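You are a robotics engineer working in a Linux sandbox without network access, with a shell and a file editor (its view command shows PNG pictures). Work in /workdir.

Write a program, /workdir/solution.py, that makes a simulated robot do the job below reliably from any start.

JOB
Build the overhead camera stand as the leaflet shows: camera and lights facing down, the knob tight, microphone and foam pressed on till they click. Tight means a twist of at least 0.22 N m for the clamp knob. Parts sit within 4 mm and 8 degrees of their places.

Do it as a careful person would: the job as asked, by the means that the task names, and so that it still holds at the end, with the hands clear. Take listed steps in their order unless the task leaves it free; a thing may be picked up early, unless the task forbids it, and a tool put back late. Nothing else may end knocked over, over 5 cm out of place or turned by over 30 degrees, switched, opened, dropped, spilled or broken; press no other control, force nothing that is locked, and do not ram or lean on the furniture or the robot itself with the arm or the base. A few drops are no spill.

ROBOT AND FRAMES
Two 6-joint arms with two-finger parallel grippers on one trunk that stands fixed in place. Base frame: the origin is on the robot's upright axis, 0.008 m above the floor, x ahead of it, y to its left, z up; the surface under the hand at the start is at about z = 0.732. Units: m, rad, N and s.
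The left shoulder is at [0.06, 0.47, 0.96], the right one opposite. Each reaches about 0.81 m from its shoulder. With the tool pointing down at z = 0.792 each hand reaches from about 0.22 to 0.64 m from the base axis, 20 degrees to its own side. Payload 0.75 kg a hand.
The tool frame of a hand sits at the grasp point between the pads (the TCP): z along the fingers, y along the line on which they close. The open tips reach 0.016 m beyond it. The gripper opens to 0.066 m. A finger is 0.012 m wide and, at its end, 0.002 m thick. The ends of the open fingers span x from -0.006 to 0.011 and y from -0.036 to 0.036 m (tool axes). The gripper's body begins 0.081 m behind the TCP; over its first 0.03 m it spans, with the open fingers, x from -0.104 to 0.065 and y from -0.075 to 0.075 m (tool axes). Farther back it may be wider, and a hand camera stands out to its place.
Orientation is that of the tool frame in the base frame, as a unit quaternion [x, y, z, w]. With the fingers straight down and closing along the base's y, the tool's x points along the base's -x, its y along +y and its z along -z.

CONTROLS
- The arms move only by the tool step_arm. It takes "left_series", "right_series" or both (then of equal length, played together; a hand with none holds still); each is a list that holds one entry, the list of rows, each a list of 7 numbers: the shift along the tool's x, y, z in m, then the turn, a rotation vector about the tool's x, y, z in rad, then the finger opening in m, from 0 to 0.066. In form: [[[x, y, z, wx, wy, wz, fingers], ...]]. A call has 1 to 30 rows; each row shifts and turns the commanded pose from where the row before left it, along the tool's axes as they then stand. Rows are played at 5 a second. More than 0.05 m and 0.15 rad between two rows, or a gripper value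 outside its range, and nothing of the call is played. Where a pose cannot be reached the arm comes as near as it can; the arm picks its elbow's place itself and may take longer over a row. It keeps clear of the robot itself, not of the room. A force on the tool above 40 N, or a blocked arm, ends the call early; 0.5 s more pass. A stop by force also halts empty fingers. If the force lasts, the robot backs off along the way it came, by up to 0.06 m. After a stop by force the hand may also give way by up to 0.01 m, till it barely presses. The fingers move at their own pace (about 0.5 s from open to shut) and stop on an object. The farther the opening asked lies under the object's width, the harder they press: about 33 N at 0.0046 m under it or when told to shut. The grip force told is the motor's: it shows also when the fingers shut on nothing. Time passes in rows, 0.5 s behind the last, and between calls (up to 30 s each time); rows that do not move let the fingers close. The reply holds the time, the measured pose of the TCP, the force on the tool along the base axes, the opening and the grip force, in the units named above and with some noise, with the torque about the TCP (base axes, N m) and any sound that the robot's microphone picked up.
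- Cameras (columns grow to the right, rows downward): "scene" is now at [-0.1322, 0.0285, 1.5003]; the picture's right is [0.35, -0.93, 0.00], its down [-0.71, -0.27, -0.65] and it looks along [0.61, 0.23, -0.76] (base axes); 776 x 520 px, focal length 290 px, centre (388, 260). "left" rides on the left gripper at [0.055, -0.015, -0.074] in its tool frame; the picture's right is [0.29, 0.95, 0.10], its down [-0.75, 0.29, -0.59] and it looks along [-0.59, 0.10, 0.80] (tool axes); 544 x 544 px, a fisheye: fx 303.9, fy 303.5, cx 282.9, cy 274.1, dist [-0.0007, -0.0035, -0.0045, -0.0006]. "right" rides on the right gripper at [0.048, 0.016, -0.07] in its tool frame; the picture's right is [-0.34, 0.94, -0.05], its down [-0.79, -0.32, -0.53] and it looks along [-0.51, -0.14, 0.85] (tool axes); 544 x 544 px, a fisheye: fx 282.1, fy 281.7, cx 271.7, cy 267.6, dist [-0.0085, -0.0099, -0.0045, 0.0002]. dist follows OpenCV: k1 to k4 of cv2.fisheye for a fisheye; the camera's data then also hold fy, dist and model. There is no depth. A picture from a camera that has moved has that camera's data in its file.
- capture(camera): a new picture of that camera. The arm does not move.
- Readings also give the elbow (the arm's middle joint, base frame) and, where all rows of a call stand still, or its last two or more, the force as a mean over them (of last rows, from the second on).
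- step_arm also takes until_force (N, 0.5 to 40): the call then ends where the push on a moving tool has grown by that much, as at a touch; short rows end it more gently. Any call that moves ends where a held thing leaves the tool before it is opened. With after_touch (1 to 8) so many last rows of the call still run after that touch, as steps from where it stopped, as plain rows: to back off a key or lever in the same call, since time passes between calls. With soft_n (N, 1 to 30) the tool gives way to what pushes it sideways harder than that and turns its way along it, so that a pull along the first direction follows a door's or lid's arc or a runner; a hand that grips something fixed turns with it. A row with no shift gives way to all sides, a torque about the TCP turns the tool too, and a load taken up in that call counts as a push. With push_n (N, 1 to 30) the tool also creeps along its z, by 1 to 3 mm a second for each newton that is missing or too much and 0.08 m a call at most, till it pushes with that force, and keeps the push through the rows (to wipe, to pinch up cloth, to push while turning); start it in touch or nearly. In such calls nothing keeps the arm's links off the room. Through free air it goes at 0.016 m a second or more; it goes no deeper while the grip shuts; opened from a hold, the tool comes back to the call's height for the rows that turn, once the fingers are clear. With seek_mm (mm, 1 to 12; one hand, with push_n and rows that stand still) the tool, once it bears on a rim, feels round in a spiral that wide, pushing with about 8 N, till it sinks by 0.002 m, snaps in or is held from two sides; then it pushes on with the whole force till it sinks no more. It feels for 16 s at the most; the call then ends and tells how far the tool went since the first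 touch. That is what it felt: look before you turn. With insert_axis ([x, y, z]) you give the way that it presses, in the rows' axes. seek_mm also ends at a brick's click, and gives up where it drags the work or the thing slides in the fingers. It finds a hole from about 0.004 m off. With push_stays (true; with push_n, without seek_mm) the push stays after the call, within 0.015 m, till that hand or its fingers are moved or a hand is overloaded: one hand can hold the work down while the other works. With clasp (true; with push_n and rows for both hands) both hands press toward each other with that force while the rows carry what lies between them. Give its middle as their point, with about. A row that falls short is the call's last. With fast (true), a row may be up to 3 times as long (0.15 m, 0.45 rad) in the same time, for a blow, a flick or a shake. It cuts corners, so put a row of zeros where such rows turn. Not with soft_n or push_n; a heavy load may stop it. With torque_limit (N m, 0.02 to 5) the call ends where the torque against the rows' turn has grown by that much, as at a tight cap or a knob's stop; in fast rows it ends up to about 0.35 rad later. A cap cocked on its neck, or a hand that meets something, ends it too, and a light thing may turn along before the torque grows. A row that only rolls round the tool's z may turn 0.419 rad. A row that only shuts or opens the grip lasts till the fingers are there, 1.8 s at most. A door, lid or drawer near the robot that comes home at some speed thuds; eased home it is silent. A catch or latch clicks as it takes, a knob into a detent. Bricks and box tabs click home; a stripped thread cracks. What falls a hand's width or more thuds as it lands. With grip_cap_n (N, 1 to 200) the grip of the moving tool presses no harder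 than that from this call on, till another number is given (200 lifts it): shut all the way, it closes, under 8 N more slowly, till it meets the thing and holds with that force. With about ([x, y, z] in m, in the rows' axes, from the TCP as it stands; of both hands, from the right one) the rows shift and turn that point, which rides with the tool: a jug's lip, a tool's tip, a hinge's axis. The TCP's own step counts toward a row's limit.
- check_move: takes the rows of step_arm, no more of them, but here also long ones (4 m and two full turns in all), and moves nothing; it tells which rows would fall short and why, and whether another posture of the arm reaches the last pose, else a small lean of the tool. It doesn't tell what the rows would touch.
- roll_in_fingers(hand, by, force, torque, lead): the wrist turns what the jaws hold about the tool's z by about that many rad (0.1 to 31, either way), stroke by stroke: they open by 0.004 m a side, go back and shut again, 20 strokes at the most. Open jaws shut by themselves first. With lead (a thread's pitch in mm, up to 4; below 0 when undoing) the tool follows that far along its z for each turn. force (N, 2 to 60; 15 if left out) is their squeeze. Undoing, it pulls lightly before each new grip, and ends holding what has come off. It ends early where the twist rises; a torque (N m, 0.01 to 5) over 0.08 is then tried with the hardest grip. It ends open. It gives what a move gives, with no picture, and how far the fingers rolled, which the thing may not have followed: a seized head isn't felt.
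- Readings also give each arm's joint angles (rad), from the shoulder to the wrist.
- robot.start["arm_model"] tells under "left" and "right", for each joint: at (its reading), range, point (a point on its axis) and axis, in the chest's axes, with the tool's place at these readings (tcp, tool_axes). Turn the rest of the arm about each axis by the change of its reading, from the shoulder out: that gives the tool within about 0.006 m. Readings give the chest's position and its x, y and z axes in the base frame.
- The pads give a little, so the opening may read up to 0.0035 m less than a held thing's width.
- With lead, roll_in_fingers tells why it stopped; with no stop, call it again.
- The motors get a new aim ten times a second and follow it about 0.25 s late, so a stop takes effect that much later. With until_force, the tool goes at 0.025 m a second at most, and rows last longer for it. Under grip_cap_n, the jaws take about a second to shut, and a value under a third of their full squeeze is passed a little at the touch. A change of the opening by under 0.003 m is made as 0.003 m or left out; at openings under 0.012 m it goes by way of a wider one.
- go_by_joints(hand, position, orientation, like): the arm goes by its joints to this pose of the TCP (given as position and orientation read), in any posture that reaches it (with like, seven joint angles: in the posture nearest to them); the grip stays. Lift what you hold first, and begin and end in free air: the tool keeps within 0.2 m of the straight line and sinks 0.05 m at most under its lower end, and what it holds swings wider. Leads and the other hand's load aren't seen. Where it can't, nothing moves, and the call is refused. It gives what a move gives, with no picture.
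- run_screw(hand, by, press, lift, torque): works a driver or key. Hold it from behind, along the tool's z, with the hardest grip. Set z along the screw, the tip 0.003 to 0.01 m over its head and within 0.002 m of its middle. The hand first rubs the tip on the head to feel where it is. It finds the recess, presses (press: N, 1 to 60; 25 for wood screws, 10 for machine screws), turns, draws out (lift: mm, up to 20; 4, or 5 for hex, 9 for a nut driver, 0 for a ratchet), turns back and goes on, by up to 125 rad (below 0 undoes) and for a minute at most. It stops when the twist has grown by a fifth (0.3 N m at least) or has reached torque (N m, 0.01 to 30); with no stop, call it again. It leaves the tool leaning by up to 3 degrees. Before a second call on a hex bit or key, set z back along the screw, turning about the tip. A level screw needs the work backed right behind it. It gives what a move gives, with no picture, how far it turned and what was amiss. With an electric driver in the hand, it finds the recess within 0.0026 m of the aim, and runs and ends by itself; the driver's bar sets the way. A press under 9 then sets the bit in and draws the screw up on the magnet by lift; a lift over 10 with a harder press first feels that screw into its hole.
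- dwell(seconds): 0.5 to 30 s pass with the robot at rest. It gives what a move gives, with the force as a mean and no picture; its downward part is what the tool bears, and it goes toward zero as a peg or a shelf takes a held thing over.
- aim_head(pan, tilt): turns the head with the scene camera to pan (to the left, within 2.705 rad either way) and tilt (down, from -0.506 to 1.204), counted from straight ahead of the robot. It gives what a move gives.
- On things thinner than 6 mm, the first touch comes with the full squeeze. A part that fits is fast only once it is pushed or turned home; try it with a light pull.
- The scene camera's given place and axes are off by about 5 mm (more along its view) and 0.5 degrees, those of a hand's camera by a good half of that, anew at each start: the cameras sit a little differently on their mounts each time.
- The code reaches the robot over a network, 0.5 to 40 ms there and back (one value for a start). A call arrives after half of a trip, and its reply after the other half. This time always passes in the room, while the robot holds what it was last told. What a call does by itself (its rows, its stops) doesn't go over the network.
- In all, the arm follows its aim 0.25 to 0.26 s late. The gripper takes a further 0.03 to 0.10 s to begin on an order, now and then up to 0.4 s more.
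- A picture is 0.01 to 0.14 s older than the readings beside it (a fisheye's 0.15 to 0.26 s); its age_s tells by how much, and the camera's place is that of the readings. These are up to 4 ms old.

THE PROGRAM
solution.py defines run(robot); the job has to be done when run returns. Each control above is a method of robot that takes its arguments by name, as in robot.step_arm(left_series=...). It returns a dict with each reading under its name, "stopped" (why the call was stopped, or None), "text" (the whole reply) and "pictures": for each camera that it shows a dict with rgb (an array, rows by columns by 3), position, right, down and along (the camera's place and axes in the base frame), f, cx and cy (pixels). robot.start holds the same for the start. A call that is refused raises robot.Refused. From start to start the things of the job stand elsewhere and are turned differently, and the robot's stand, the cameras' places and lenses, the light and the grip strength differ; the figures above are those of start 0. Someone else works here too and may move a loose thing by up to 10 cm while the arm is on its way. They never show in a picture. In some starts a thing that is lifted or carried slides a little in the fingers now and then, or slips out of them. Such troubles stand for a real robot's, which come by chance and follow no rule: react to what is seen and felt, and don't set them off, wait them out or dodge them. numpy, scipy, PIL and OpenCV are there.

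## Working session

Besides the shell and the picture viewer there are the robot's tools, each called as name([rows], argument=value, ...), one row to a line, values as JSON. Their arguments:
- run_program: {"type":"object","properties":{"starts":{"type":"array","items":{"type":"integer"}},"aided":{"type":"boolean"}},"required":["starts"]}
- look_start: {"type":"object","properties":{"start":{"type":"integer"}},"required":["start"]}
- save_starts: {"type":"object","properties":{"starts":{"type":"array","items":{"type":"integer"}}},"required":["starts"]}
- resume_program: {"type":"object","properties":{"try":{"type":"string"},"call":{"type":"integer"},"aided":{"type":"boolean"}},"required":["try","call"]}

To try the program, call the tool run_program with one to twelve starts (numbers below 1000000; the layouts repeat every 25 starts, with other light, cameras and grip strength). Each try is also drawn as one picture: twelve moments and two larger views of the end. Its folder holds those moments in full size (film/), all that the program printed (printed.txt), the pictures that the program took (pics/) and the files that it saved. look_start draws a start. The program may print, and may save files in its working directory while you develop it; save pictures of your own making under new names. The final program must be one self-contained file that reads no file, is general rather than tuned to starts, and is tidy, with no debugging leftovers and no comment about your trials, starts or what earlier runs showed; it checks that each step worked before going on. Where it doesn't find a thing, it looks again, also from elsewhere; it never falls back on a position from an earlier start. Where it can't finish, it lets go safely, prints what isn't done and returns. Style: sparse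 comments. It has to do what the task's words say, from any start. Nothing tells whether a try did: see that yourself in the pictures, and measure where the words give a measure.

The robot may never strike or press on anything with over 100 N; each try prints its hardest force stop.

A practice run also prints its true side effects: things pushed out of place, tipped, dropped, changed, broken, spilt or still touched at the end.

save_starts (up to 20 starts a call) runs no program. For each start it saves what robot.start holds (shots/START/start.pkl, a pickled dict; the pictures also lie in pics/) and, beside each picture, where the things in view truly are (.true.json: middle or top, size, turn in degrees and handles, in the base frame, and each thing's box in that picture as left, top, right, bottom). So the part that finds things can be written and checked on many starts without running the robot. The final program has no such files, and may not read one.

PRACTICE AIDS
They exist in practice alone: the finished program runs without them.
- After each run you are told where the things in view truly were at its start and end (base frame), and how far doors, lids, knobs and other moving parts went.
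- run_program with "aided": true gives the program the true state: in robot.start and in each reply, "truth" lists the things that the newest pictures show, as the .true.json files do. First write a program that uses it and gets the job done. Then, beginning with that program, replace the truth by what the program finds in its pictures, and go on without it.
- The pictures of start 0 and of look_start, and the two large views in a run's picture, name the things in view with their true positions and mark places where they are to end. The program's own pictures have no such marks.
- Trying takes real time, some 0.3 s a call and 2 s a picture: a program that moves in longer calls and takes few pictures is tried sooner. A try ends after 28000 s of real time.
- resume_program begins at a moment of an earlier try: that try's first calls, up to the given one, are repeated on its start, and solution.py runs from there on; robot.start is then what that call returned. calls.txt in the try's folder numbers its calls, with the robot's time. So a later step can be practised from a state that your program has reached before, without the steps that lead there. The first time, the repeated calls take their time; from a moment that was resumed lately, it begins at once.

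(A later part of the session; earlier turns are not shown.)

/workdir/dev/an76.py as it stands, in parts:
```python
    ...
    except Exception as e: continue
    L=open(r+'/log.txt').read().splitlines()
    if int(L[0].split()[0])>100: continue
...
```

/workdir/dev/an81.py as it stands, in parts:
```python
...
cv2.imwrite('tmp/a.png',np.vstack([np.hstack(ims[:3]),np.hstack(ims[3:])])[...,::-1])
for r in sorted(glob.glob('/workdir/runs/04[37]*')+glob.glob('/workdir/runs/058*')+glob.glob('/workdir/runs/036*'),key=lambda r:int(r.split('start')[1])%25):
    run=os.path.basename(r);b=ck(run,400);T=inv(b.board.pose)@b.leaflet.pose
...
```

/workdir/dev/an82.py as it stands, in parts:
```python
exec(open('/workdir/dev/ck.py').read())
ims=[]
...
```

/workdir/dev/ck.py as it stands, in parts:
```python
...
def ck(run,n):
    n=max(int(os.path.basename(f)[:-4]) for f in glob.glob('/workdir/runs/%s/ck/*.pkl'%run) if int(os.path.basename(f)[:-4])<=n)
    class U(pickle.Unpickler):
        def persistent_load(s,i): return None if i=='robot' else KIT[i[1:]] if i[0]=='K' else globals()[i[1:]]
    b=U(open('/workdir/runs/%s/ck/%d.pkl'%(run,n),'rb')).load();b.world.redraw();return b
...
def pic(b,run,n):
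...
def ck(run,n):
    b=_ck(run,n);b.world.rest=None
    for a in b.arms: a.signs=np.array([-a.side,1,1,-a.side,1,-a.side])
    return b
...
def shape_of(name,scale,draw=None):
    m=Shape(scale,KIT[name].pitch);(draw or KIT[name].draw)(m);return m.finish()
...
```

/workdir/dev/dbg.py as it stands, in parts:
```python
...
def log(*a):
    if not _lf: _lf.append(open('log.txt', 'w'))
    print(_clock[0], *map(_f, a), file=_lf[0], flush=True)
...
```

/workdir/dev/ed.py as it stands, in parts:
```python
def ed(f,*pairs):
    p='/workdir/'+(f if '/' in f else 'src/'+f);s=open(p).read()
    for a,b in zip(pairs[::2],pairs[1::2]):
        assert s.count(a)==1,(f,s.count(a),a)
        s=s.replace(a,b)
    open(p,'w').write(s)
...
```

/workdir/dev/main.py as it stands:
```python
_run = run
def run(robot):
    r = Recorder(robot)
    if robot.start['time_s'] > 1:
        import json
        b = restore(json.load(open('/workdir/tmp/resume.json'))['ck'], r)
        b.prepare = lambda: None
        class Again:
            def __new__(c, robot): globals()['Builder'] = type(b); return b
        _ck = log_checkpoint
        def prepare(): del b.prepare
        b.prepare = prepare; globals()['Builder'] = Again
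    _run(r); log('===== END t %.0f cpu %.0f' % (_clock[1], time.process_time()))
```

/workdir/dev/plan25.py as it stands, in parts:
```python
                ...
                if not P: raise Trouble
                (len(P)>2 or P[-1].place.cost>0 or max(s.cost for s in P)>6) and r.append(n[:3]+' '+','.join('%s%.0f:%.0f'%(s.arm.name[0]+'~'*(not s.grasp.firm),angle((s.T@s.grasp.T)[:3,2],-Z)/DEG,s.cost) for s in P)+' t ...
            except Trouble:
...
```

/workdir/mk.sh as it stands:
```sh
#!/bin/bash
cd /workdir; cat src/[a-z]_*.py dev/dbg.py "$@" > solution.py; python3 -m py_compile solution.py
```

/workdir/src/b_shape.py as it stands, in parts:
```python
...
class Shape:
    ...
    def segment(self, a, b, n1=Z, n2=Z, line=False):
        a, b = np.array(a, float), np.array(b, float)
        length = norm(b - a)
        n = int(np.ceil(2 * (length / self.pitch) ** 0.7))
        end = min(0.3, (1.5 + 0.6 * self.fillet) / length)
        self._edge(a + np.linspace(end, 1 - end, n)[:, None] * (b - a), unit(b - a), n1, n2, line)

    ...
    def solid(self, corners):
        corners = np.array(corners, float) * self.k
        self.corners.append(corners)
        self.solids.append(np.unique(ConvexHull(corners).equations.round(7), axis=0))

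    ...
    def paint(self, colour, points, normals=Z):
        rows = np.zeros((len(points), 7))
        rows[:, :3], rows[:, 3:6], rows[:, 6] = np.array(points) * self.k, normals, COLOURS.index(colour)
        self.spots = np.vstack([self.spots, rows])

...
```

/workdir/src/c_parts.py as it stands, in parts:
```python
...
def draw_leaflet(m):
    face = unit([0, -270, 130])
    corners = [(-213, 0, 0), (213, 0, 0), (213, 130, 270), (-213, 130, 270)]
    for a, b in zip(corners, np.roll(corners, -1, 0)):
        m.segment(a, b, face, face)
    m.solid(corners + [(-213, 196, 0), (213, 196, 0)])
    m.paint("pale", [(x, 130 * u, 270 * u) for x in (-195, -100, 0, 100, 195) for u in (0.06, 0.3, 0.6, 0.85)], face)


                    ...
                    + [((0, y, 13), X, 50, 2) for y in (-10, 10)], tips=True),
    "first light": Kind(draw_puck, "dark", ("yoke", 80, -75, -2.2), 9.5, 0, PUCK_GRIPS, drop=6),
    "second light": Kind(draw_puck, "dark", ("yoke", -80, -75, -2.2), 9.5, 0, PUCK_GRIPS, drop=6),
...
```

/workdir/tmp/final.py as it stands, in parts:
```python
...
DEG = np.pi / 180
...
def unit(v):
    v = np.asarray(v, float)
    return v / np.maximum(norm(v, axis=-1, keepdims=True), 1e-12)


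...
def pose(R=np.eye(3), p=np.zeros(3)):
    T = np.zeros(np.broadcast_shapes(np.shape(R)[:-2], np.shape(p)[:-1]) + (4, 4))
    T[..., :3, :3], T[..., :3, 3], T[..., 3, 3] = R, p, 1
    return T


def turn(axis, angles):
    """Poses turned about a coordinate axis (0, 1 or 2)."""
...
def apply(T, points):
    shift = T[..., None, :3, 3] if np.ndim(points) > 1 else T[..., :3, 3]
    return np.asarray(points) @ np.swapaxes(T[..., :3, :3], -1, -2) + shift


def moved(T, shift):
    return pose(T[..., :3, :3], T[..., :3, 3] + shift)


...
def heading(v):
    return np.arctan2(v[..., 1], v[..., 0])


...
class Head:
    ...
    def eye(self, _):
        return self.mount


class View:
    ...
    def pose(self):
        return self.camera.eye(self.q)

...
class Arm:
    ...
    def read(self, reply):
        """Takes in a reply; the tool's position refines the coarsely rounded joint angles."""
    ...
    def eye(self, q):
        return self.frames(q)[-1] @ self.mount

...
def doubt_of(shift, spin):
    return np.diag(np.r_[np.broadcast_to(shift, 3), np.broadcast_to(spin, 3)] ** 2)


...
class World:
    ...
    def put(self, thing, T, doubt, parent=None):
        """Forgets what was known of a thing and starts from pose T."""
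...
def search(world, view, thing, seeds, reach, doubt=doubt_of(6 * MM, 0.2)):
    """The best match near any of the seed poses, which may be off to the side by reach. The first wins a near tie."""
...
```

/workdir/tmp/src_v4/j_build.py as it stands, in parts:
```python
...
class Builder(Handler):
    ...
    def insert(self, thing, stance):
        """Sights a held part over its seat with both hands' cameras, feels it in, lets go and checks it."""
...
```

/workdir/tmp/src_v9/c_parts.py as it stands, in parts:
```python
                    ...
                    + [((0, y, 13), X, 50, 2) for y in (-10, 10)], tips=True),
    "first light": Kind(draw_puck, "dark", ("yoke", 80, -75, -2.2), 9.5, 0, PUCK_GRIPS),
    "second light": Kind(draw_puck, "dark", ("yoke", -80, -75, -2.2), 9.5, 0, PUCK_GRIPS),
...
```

View /workdir/tmp/a.png

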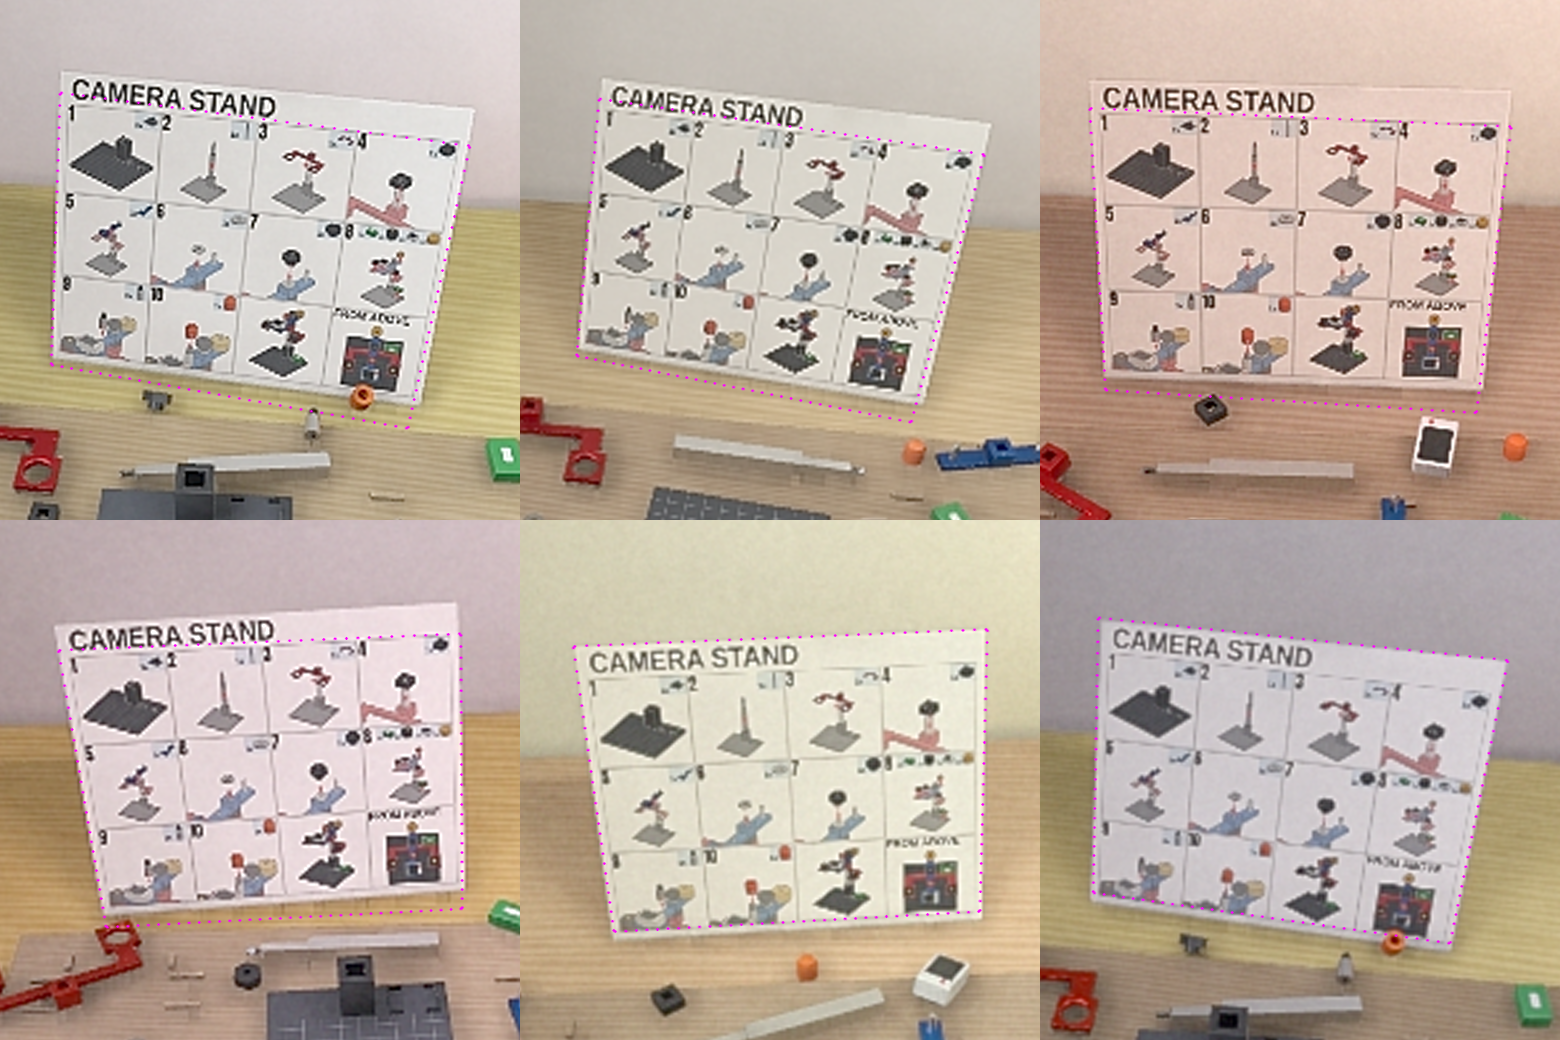

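```bash
cd /workdir; cat > dev/an83.py <<'E'
exec(open('/workdir/dev/ck.py').read())
def variant(us,H=270,D=130):
    def draw(m):
        face = unit([0, -H, D])
        corners = [(-213, 0, 0), (213, 0, 0), (213, D, H), (-213, D, H)]
        for k in (-213,213): m.segment((k,0,0),(k,D,H),face,face)
        for u in us: m.segment((-213,D*u,H*u),(213,D*u,H*u),face,face)
        m.solid(corners + [(-213, 196, 0), (213, 196, 0)])
        m.paint("pale", [(x, D * u, H * u) for x in (-195, -100, 0, 100, 195) for u in (0.06, 0.3, 0.6, 0.85)], face)
    return draw
V={'old':variant((0,1)),'foot':variant((0,)),'foot2':variant((0,0)),'base':variant((0,0,0.92)),}
truth={6:([0.836, 0.14],-85),8:([0.783, 0.026],-90),15:([0.719, -0.01],-90),23:([0.756, -0.056],-101)}
runs=sorted(glob.glob('/workdir/runs/04[37]*')+glob.glob('/workdir/runs/058*')+glob.glob('/workdir/runs/03[256]*'),key=lambda r:int(r.split('start')[1])%25)
def one(r):
    run=os.path.basename(r);s=int(r.split('start')[1])%25
    try: b=ck(run,200);v=pic(b,run,1)
    except Exception as e: return run+' '+str(e)
    w=b.world;eye=v.pose[:3,3];z=w.table_height;out='%2d %-13s'%(s,run)
    for t in b.parts: w.put(t,None,doubt_of(0,0))
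    for k,d in V.items():
        b.leaflet.shape=shape_of('leaflet',w.scale,d)
        seeds = [moved(turn(2, yaw * DEG), [0.7, 0, z + up]) for yaw in range(-114, -65, 8) for up in (-0.03, 0, 0.03)]
        m=search(w, v, b.leaflet, seeds, 0.3, doubt_of(0.04, [0.003, 0.003, 0.1]));T = v.pose @ m.M
        size = np.clip((z - eye[2]) / (T[2, 3] - eye[2]), 0.85, 1.15);T=moved(T, (size - 1) * (T[:3, 3] - eye))
        c=apply(T,np.array([0,0.098,0])*size*w.scale)
        out+=' | %4.0f %4.0f %4.0f w%3.0f %.2f'%(c[0]*1000,c[1]*1000,heading(T[:3,0])/DEG,426*size*w.scale,m.score)
    return out+' '+str(truth.get(s,''))
import multiprocessing as mp
with mp.Pool(2) as p:
    for o in p.imap(one,runs): print(o)
E
time timeout 550 python3 dev/an83.py
```

```text
 0 043_start150  |  773    8  -93 w423 0.68 |  772    7  -93 w421 0.80 |  772    7  -93 w421 0.85 |  772    8  -93 w422 0.74 
 0 058_start175  |  772    7  -93 w423 0.72 |  772    7  -93 w423 0.86 |  772    7  -93 w423 0.89 |  771    7  -93 w422 0.79 
 0 032_start100  |  774    7  -93 w424 0.73 |  773    7  -93 w423 0.87 |  773    7  -93 w423 0.90 |  773    7  -93 w422 0.77 
 0 036_start125  |  788    6  -93 w426 0.70 |  774    6  -93 w422 0.84 |  769   -3  -93 w404 0.80 |  774    6  -93 w422 0.75 
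 1 047_start151  |  835 -126  -92 w394 0.75 |  834 -126  -92 w394 0.86 |  834 -126  -92 w394 0.89 |  835 -126  -92 w395 0.74 
 1 058_start176  |  836 -129  -92 w395 0.73 |  835 -129  -92 w394 0.87 |  835 -129  -92 w394 0.90 |  835 -129  -92 w394 0.76 
 1 032_start101  |  851 -130  -92 w398 0.70 |  838 -129  -92 w395 0.87 |  838 -129  -92 w395 0.89 |  838 -129  -92 w395 0.73 
 1 036_start126  |  849 -128  -92 w397 0.70 |  836 -127  -92 w394 0.87 |  836 -127  -92 w394 0.90 |  836 -127  -92 w394 0.76 
 2 043_start152  |  804   21  -87 w421 0.69 |  804   21  -87 w420 0.80 |  804   21  -87 w420 0.85 |  804   21  -87 w420 0.75 
 2 058_start177  |  821   20  -87 w427 0.68 |  808   20  -87 w423 0.82 |  808   20  -87 w423 0.86 |  808   20  -87 w423 0.75 
 2 036_start127  |  821   23  -86 w423 0.71 |  807   22  -87 w420 0.82 |  807   22  -87 w420 0.87 |  807   22  -87 w420 0.77 
 3 047_start153  |  828 -106  -96 w402 0.74 |  827 -106  -96 w401 0.89 |  827 -106  -96 w401 0.91 |  827 -106  -96 w401 0.77 
 3 035_start103  |  837 -107  -96 w404 0.68 |  825 -106  -95 w400 0.89 |  825 -106  -95 w400 0.91 |  825 -106  -95 w399 0.77 
 4 047_start154  |  807   28  -92 w431 0.72 |  806   28  -92 w430 0.86 |  806   28  -92 w430 0.89 |  806   28  -92 w430 0.75 
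 4 036_start129  |  818   28  -92 w431 0.69 |  799   19  -92 w409 0.76 |  800   20  -92 w410 0.81 |  799   18  -92 w407 0.70 
 5 043_start155  |  827  -61 -100 w410 0.71 |  812  -60 -100 w408 0.87 |  812  -60 -100 w408 0.90 |  812  -60 -100 w407 0.76 
 5 032_start105  |  814  -58 -101 w408 0.73 |  814  -58 -100 w407 0.86 |  814  -58 -100 w407 0.89 |  813  -58 -100 w407 0.76 
 5 036_start130  |  829  -60 -100 w411 0.74 |  809  -66 -100 w390 0.78 |  809  -66 -100 w390 0.83 |  808  -67 -100 w387 0.70 
 6 043_start156  |  840  141  -85 w420 0.74 |  840  141  -84 w419 0.88 |  840  141  -84 w419 0.91 |  840  141  -84 w419 0.78 ([0.836, 0.14], -85)
 6 058_start181  |  841  143  -85 w421 0.73 |  840  143  -85 w421 0.86 |  840  143  -85 w421 0.89 |  840  142  -85 w420 0.76 ([0.836, 0.14], -85)
 6 032_start106  |  855  141  -85 w422 0.70 |  841  140  -85 w419 0.84 |  841  140  -85 w419 0.88 |  841  140  -85 w419 0.76 ([0.836, 0.14], -85)
 7 047_start157  |  807   94  -87 w416 0.69 |  813   81  -86 w443 0.87 |  813   81  -86 w443 0.90 |  813   81  -86 w442 0.79 
 7 035_start107  |  806   96  -87 w415 0.60 |  813   83  -87 w443 0.81 |  813   83  -87 w443 0.86 |  808   69  -86 w417 0.64 
 8 043_start158  |  797   26  -90 w396 0.72 |  784   26  -90 w393 0.82 |  784   26  -90 w393 0.85 |  783   25  -90 w392 0.76 ([0.783, 0.026], -90)
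 8 058_start183  |  797   24  -91 w397 0.76 |  784   24  -91 w394 0.87 |  784   24  -91 w394 0.89 |  784   24  -91 w393 0.76 ([0.783, 0.026], -90)
 8 036_start133  |  786   23  -91 w395 0.71 |  786   23  -90 w394 0.84 |  786   23  -90 w394 0.88 |  786   23  -90 w394 0.74 ([0.783, 0.026], -90)
 8 032_start108  |  785   24  -91 w394 0.74 |  784   24  -91 w393 0.89 |  784   24  -91 w393 0.91 |  785   24  -90 w394 0.75 ([0.783, 0.026], -90)
 9 047_start159  |  885   13 -102 w431 0.67 |  862    7 -102 w411 0.79 |  862    7 -102 w411 0.84 |  861    7 -102 w409 0.69 
 9 035_start109  |  869   16 -103 w431 0.71 |  868   16 -103 w429 0.82 |  868   16 -103 w429 0.86 |  868   16 -103 w428 0.74 
 9 032_start109  |  884   14 -102 w430 0.72 |  867   16 -103 w428 0.82 |  867   16 -103 w428 0.86 |  867   16 -103 w427 0.75 
10 047_start160  |  807  -62 -102 w406 0.73 |  806  -62 -102 w405 0.85 |  806  -62 -102 w405 0.88 |  806  -62 -102 w404 0.75 
10 032_start110  |  804  -60 -102 w404 0.70 |  804  -61 -102 w402 0.83 |  804  -60 -102 w403 0.87 |  803  -61 -102 w402 0.73 
10 036_start135  |  805  -60 -102 w405 0.73 |  804  -61 -102 w403 0.85 |  804  -61 -102 w403 0.89 |  804  -61 -102 w403 0.78 
11 043_start161  |  811  -48  -94 w444 0.69 |  795  -46  -94 w441 0.81 |  795  -46  -94 w441 0.86 |  795  -46  -94 w441 0.75 
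12 047_start162  |  757  -56 -102 w404 0.70 |  753  -61 -102 w391 0.89 |  753  -61 -102 w391 0.91 |  752  -61 -102 w390 0.79 
12 058_start187  |  756  -61 -102 w394 0.72 |  755  -61 -102 w393 0.85 |  755  -61 -102 w393 0.89 |  756  -61 -102 w393 0.77 
12 036_start137  |  755  -59 -102 w394 0.71 |  755  -59 -102 w393 0.84 |  755  -59 -102 w393 0.88 |  755  -59 -102 w393 0.74 
13 047_start163  |  793 -101  -82 w446 0.68 |  793 -100  -82 w444 0.80 |  792 -100  -82 w444 0.85 |  792 -100  -82 w443 0.73 
13 035_start113  |  792  -99  -82 w445 0.71 |  783  -86  -82 w416 0.80 |  783  -86  -82 w416 0.86 |  791  -99  -82 w443 0.75 
13 032_start113  |  794  -99  -82 w446 0.72 |  793  -99  -82 w444 0.84 |  793  -99  -82 w444 0.88 |  793  -99  -82 w444 0.75 
14 047_start164  |  802   29 -103 w413 0.72 |  798   24 -103 w402 0.82 |  798   24 -103 w402 0.86 |  798   24 -103 w402 0.72 
14 035_start89   |  799   28 -103 w411 0.70 |  795   23 -103 w400 0.81 |  795   23 -103 w400 0.84 |  796   24 -103 w403 0.69 
15 043_start165  |  729  -11  -90 w417 0.69 |  727  -11  -90 w415 0.84 |  727  -11  -90 w415 0.86 |  728  -11  -90 w417 0.70 ([0.719, -0.01], -90)
15 058_start190  |  728  -10  -91 w416 0.69 |  727  -10  -90 w414 0.85 |  727  -10  -90 w414 0.87 |  727  -10  -90 w413 0.74 ([0.719, -0.01], -90)
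16 043_start166  |  786  136  -79 w402 0.71 |  773  134  -79 w399 0.86 |  773  134  -79 w399 0.88 |  773  134  -79 w399 0.76 
17 043_start167  |  835  -37 -103 w418 0.73 |  829  -45 -103 w399 0.77 |  835  -38 -103 w417 0.87 |  835  -37 -103 w417 0.76 
18 043_start168  |  769   92  -87 w388 0.74 |  768   92  -87 w387 0.89 |  768   92  -87 w387 0.91 |  768   92  -87 w387 0.78 
18 047_start193  |  779   92  -87 w390 0.74 |  766   91  -87 w387 0.86 |  766   91  -87 w387 0.89 |  766   91  -87 w386 0.80 
18 058_start218  |  769   97  -87 w399 0.71 |  767   91  -87 w387 0.87 |  767   91  -87 w387 0.90 |  767   91  -87 w387 0.77 
18 035_start93   |  769   98  -87 w399 0.73 |  767   92  -87 w388 0.89 |  767   92  -87 w388 0.91 |  767   92  -87 w387 0.79 
18 036_start143  |  780   93  -87 w391 0.68 |  768   92  -87 w387 0.85 |  768   92  -87 w387 0.89 |  768   92  -87 w387 0.75 
19 047_start169  |  866  -75  -95 w434 0.70 |  865  -75  -95 w433 0.85 |  860  -84  -95 w415 0.80 |  865  -75  -95 w432 0.76 
19 032_start119  |  880  -76  -96 w437 0.68 |  868  -75  -96 w433 0.86 |  863  -84  -95 w415 0.81 |  862  -84  -96 w414 0.67 
19 035_start119  |  869  -75  -96 w435 0.72 |  868  -75  -96 w434 0.86 |  868  -75  -96 w434 0.89 |  863  -84  -95 w414 0.67 
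20 043_start170  |  878  -11  -95 w443 0.69 |  863  -10  -95 w440 0.83 |  863  -10  -95 w440 0.83 |  862  -10  -95 w440 0.73 
20 035_start120  |  862  -11  -95 w440 0.74 |  862  -11  -95 w440 0.86 |  862  -11  -95 w440 0.89 |  862  -11  -95 w439 0.76 
20 032_start120  |  863  -11  -95 w441 0.73 |  862  -11  -95 w440 0.86 |  862  -11  -95 w440 0.89 |  856  -22  -95 w418 0.69 
20 036_start145  |  864  -11  -95 w441 0.72 |  864  -11  -95 w440 0.84 |  864  -11  -95 w440 0.87 |  864  -11  -95 w440 0.74 
21 043_start171  |  788   60  -85 w409 0.73 |  787   60  -85 w408 0.88 |  787   60  -85 w408 0.91 |  787   60  -85 w407 0.79 
21 058_start196  |  789   59  -85 w409 0.71 |  788   59  -85 w408 0.84 |  789   59  -85 w408 0.88 |  788   59  -85 w408 0.75 
21 032_start121  |  788   52  -86 w418 0.69 |  785   58  -85 w406 0.84 |  785   58  -85 w406 0.88 |  784   58  -85 w406 0.76 
21 035_start121  |  786   59  -85 w408 0.70 |  785   59  -85 w407 0.84 |  785   59  -85 w407 0.87 |  785   59  -85 w407 0.75 
21 036_start146  |  801   62  -85 w409 0.72 |  787   61  -85 w406 0.84 |  787   61  -85 w406 0.88 |  787   61  -85 w406 0.78 
22 047_start172  |  825   90  -80 w419 0.64 |  834   77  -80 w447 0.82 |  834   77  -80 w447 0.87 |  834   77  -80 w447 0.73 
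22 058_start197  |  825   90  -80 w420 0.67 |  834   77  -80 w447 0.84 |  834   77  -80 w447 0.87 |  833   77  -80 w447 0.74 
22 035_start97   |  825   88  -80 w419 0.66 |  834   75  -80 w447 0.82 |  834   75  -80 w447 0.86 |  825   88  -80 w420 0.70 
22 032_start122  |  826   90  -80 w421 0.67 |  835   77  -80 w448 0.85 |  835   77  -80 w448 0.89 |  826   90  -80 w421 0.71 
23 058_start173  |  747  -65 -100 w407 0.62 |  749  -64 -101 w409 0.76 |  749  -64 -101 w409 0.82 |  755  -55 -101 w428 0.77 ([0.756, -0.056], -101)
23 036_start148  |  755  -56 -101 w429 0.66 |  755  -56 -101 w428 0.82 |  755  -56 -101 w428 0.86 |  755  -56 -101 w428 0.75 ([0.756, -0.056], -101)
24 058_start174  |  794 -149 -103 w412 0.62 |  796 -149 -103 w415 0.77 |  796 -149 -103 w415 0.82 |  795 -149 -103 w414 0.69 
24 035_start124  |  818 -144 -103 w437 0.70 |  803 -141 -103 w434 0.84 |  803 -141 -103 w434 0.88 |  803 -141 -103 w434 0.75 
real	1m32.847s
user	2m58.980s
sys	0m1.421s
```

```bash
cd /workdir; python3 - <<'E'
import sys; sys.path.insert(0,'dev')
from ed import ed
ed('src/c_parts.py','''    corners = [(-213, 0, 0), (213, 0, 0), (213, 130, 270), (-213, 130, 270)]
    for a, b in zip(corners, np.roll(corners, -1, 0)):''','''    corners = [(-213, 130, 270), (-213, 0, 0), (213, 0, 0), (213, 130, 270)]
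    for a, b in zip(corners, corners[1:]):''')
s=open('src/c_parts.py').read().replace('PUCK_GRIPS, drop=6)','PUCK_GRIPS)');open('src/c_parts.py','w').write(s)
import glob,re
for r in sorted(glob.glob('runs/058*')+glob.glob('runs/047*')):
    st='';out=''
    for l in open(r+'/log.txt'):
        if '=====' in l:
            st=l.split('===== ')[1][:4]
            if st in('micr','foam','seco'): out+='\n   '+st
        if st in('micr','foam','seco'):
            m=re.search(r' [lr] h (\S+) \[(.*?)\] F \[(.*?)\]',l)
            if m: out+=' %.0f:%.0f'%(float(m[1])-float(m[2].split()[2]),float(m[3].split()[2]))
            m=re.search(r' [lr] press \[(.*?)\] F \[(.*?)\]',l)
            if m: out+=' p%.0f:%.0f'%(float(m[1].split()[1]),float(m[2].split()[2]))
            if 'entered' in l: out+=' |'
            if 'EVENT' in l: out+=' <%s>'%l.split('EVENT ')[1][:4]
    print(r[5:],out)
E
```

```text
047_start151 
047_start153 
   seco 7:-0 4:-1 | |
   micr 6:1 | 2:2 2:5 2:7 2:8 2:2 2:6 p2:5 p2:8 p2:11 p2:14 <snap> p0:17
   foam 11:2 8:1 | 0:1 1:2 0:2 <snap> -1:11
047_start154 
   seco
   seco
   seco
   seco 8:1 7:3 7:5 7:8 | 5:-1 |
   micr 6:1 | 2:2 1:2 1:4 p1:4 p1:9 p1:12 <snap> p-0:15
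   foam
   foam 7:1 | 1:1 1:2 <snap> 0:9
047_start157 
   seco 5:1 | |
   micr 7:2 5:0 | 2:2 2:5 2:5 p2:6 p2:11 p2:15 p2:18 <snap> p0:18
   foam 10:1 7:-0 | 1:2 <snap> -0:5
047_start159 
   seco 7:1 3:1 | |
   micr 9:2 9:0 5:1 | 2:1 2:2 1:4 1:5 p1:5 p1:10 p0:13 p0:14 p0:16 <snap> p-1:18
   foam 11:1 9:1 8:1 | 1:1 <snap> -0:3
047_start160 
   seco 3:-0 | |
   micr 7:2 4:-0 | 2:6 2:3 1:6 p1:4 p1:8 p1:11 <snap> p-0:15
   foam 8:1 | -0:-1 <snap> -1:4
047_start162 
   seco 6:1 | 2:1 |
   micr 10:2 10:4 10:4 10:6 9:7 7:2 | 2:1 <thud> 2:3 1:3 1:5 p1:5 p1:10 p1:12 p1:13 <snap> p-0:15
   foam
   foam
   foam 10:2 4:1 -2:2 12:0 12:0 3:1 | 1:1 1:0 1:2 <snap> -0:8
   seco
   seco
   seco
   seco
   seco
047_start163 
   seco 8:0 6:0 | 4:0 |
   micr 8:1 7:1 | 2:2 1:4 p1:5 p1:7 p1:13 <snap> p-0:14
   foam 11:2 9:-0 | 1:1 1:2 <snap> -1:1
047_start164 
   seco 8:1 7:2 7:5 | 6:3 6:6 |
   micr 10:2 9:2 3:0 | 1:-1 1:8 p1:4 p1:9 p1:13 p-0:11 p-1:15 p-1:15 p-2:17 <snap> p-3:22
   foam 15:1 11:1 10:0 2:1 | 1:1 1:2 <snap> -0:8
047_start169 
   seco 4:0 | |
   micr 7:1 8:1 4:1 | 2:1 1:3 1:3 1:6 p1:6 p1:6 p1:12 p0:14 p0:16 p1:17 p0:20 <snap> p-0:21
   foam 12:1 1:2 | 0:3 <snap> -1:8
047_start172 
   seco 6:1 | |
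047_start193 
   seco 7:3 2:0 | |
   micr 9:1 8:-0 5:1 | 5:1 <thud> 3:2 <thud> 3:4 3:5 3:-1 3:6 p3:3 p3:10 p2:12 p2:15 <snap> p1:18
   foam 9:1 | 1:4 1:2 <snap> -0:4
058_start173 
   seco 7:1 | 5:-1 |
   micr 14:1 6:2 0:6
   micr 8:1 6:0 | 2:1 2:2 2:1 2:4 p2:5 p2:8 p1:10 <snap> p0:12
   foam
   foam
   foam
   foam
   foam
   foam
   foam
   foam
   foam
   foam
   foam
   foam
   foam
   foam
058_start174 
   seco 14:0 4:1 -1:4
   seco 6:0 | 3:-0 |
   micr 8:1 7:2 | 1:4 1:4 p1:4 p1:7 p1:9 p1:14 p0:15 p-0:15 p-0:17 <snap> p-2:18
   foam 6:2 | 0:2 <snap> -1:7
058_start175 
   seco 8:0 8:2 7:10 | 7:5 | <thud>
   seco
   seco
   seco 8:2 8:4 3:1 | |
058_start176 
   seco 8:3 8:2 8:3 8:0 6:5 | 8:3 8:4 7:3 6:5 | 11:2 7:2 8:1 7:4 6:8 | 11:2 9:2 7:7 | 6:6 | 7:3 6:7 | 8:-1 7:5 | <thud> <thud>
   seco 7:1 2:1 | |
058_start177 
   seco 7:2 6:0 | |
   micr
   micr 10:1 7:1 | 3:1 1:0 1:5 p1:5 p1:7 p1:12 p1:13 p1:15 <snap> p-0:20
   foam 8:0 | 4:1 1:2 1:2 1:2 <snap> -0:7
058_start181 
   seco 6:0 | 5:0 |
   micr 8:-0 3:0 | 2:2 2:2 2:2 1:4 p1:5 p1:9 <snap> p-0:12
   foam 10:1 4:0 | 2:1 2:1 <snap> 0:6
058_start183 
   seco
   seco 13:2 5:1 -1:3 -1:3 -1:9
   seco 13:1 4:1 -1:2 -1:9
   seco 7:1 5:1 | |
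   micr 8:0 6:-2 | 5:2 1:1 1:1 1:3 1:3 p1:4 p1:7 p1:11 p1:13 p0:16 p0:19 <snap> p-1:21
   foam 10:2 8:2 | 2:-0 2:1 1:4 <snap> p0:3
058_start187 
   seco 7:1 4:1 | |
   micr 10:0 7:1 5:0 | 2:1 2:2 1:4 p1:5 p2:6 p1:11 p1:14 p1:17 <snap> p-0:20
   foam 10:1 6:1 | 1:1 1:2 <snap> -1:4 <thud> <thud>
058_start190 
   seco 8:1 7:-0 | 4:1 |
   micr 10:2 9:1 4:0 | 1:1 1:4 p1:4 p1:9 p1:11 p1:15 <snap> p-1:15
   foam 8:1 | <snap> 1:8
058_start196 
   seco 7:2 6:0 | 4:-0 |
   micr
   micr 7:2 | 1:2 1:5 p1:4 p1:8 p0:12 p0:14 p-1:15 <snap> p-2:17
   foam 11:2 7:2 | 2:4 1:4 p1:4 <snap> p0:7
058_start197 
   seco 6:1 | |
   micr 9:1 4:2 | 1:-1 1:1 1:7 p1:6 p1:10 p0:11 p0:13 p0:15 <snap> p-1:18
   foam 9:0 | 1:1 1:2 <snap> -0:6
058_start218 
   seco 9:0 6:1 | 4:-0 |
   micr 10:-2 1:-0 | 2:1 1:6 p1:4 p1:7 p1:11 <snap> p-0:14
   foam
   foam 9:0 | 1:4 <snap> 0:6
```

```bash
cd /workdir; ./mk.sh dev/main.py; cp -r src tmp/src_v13; df -h . | tail -1
```

```text
/dev/vda        252G   24G   58G  30% /
```

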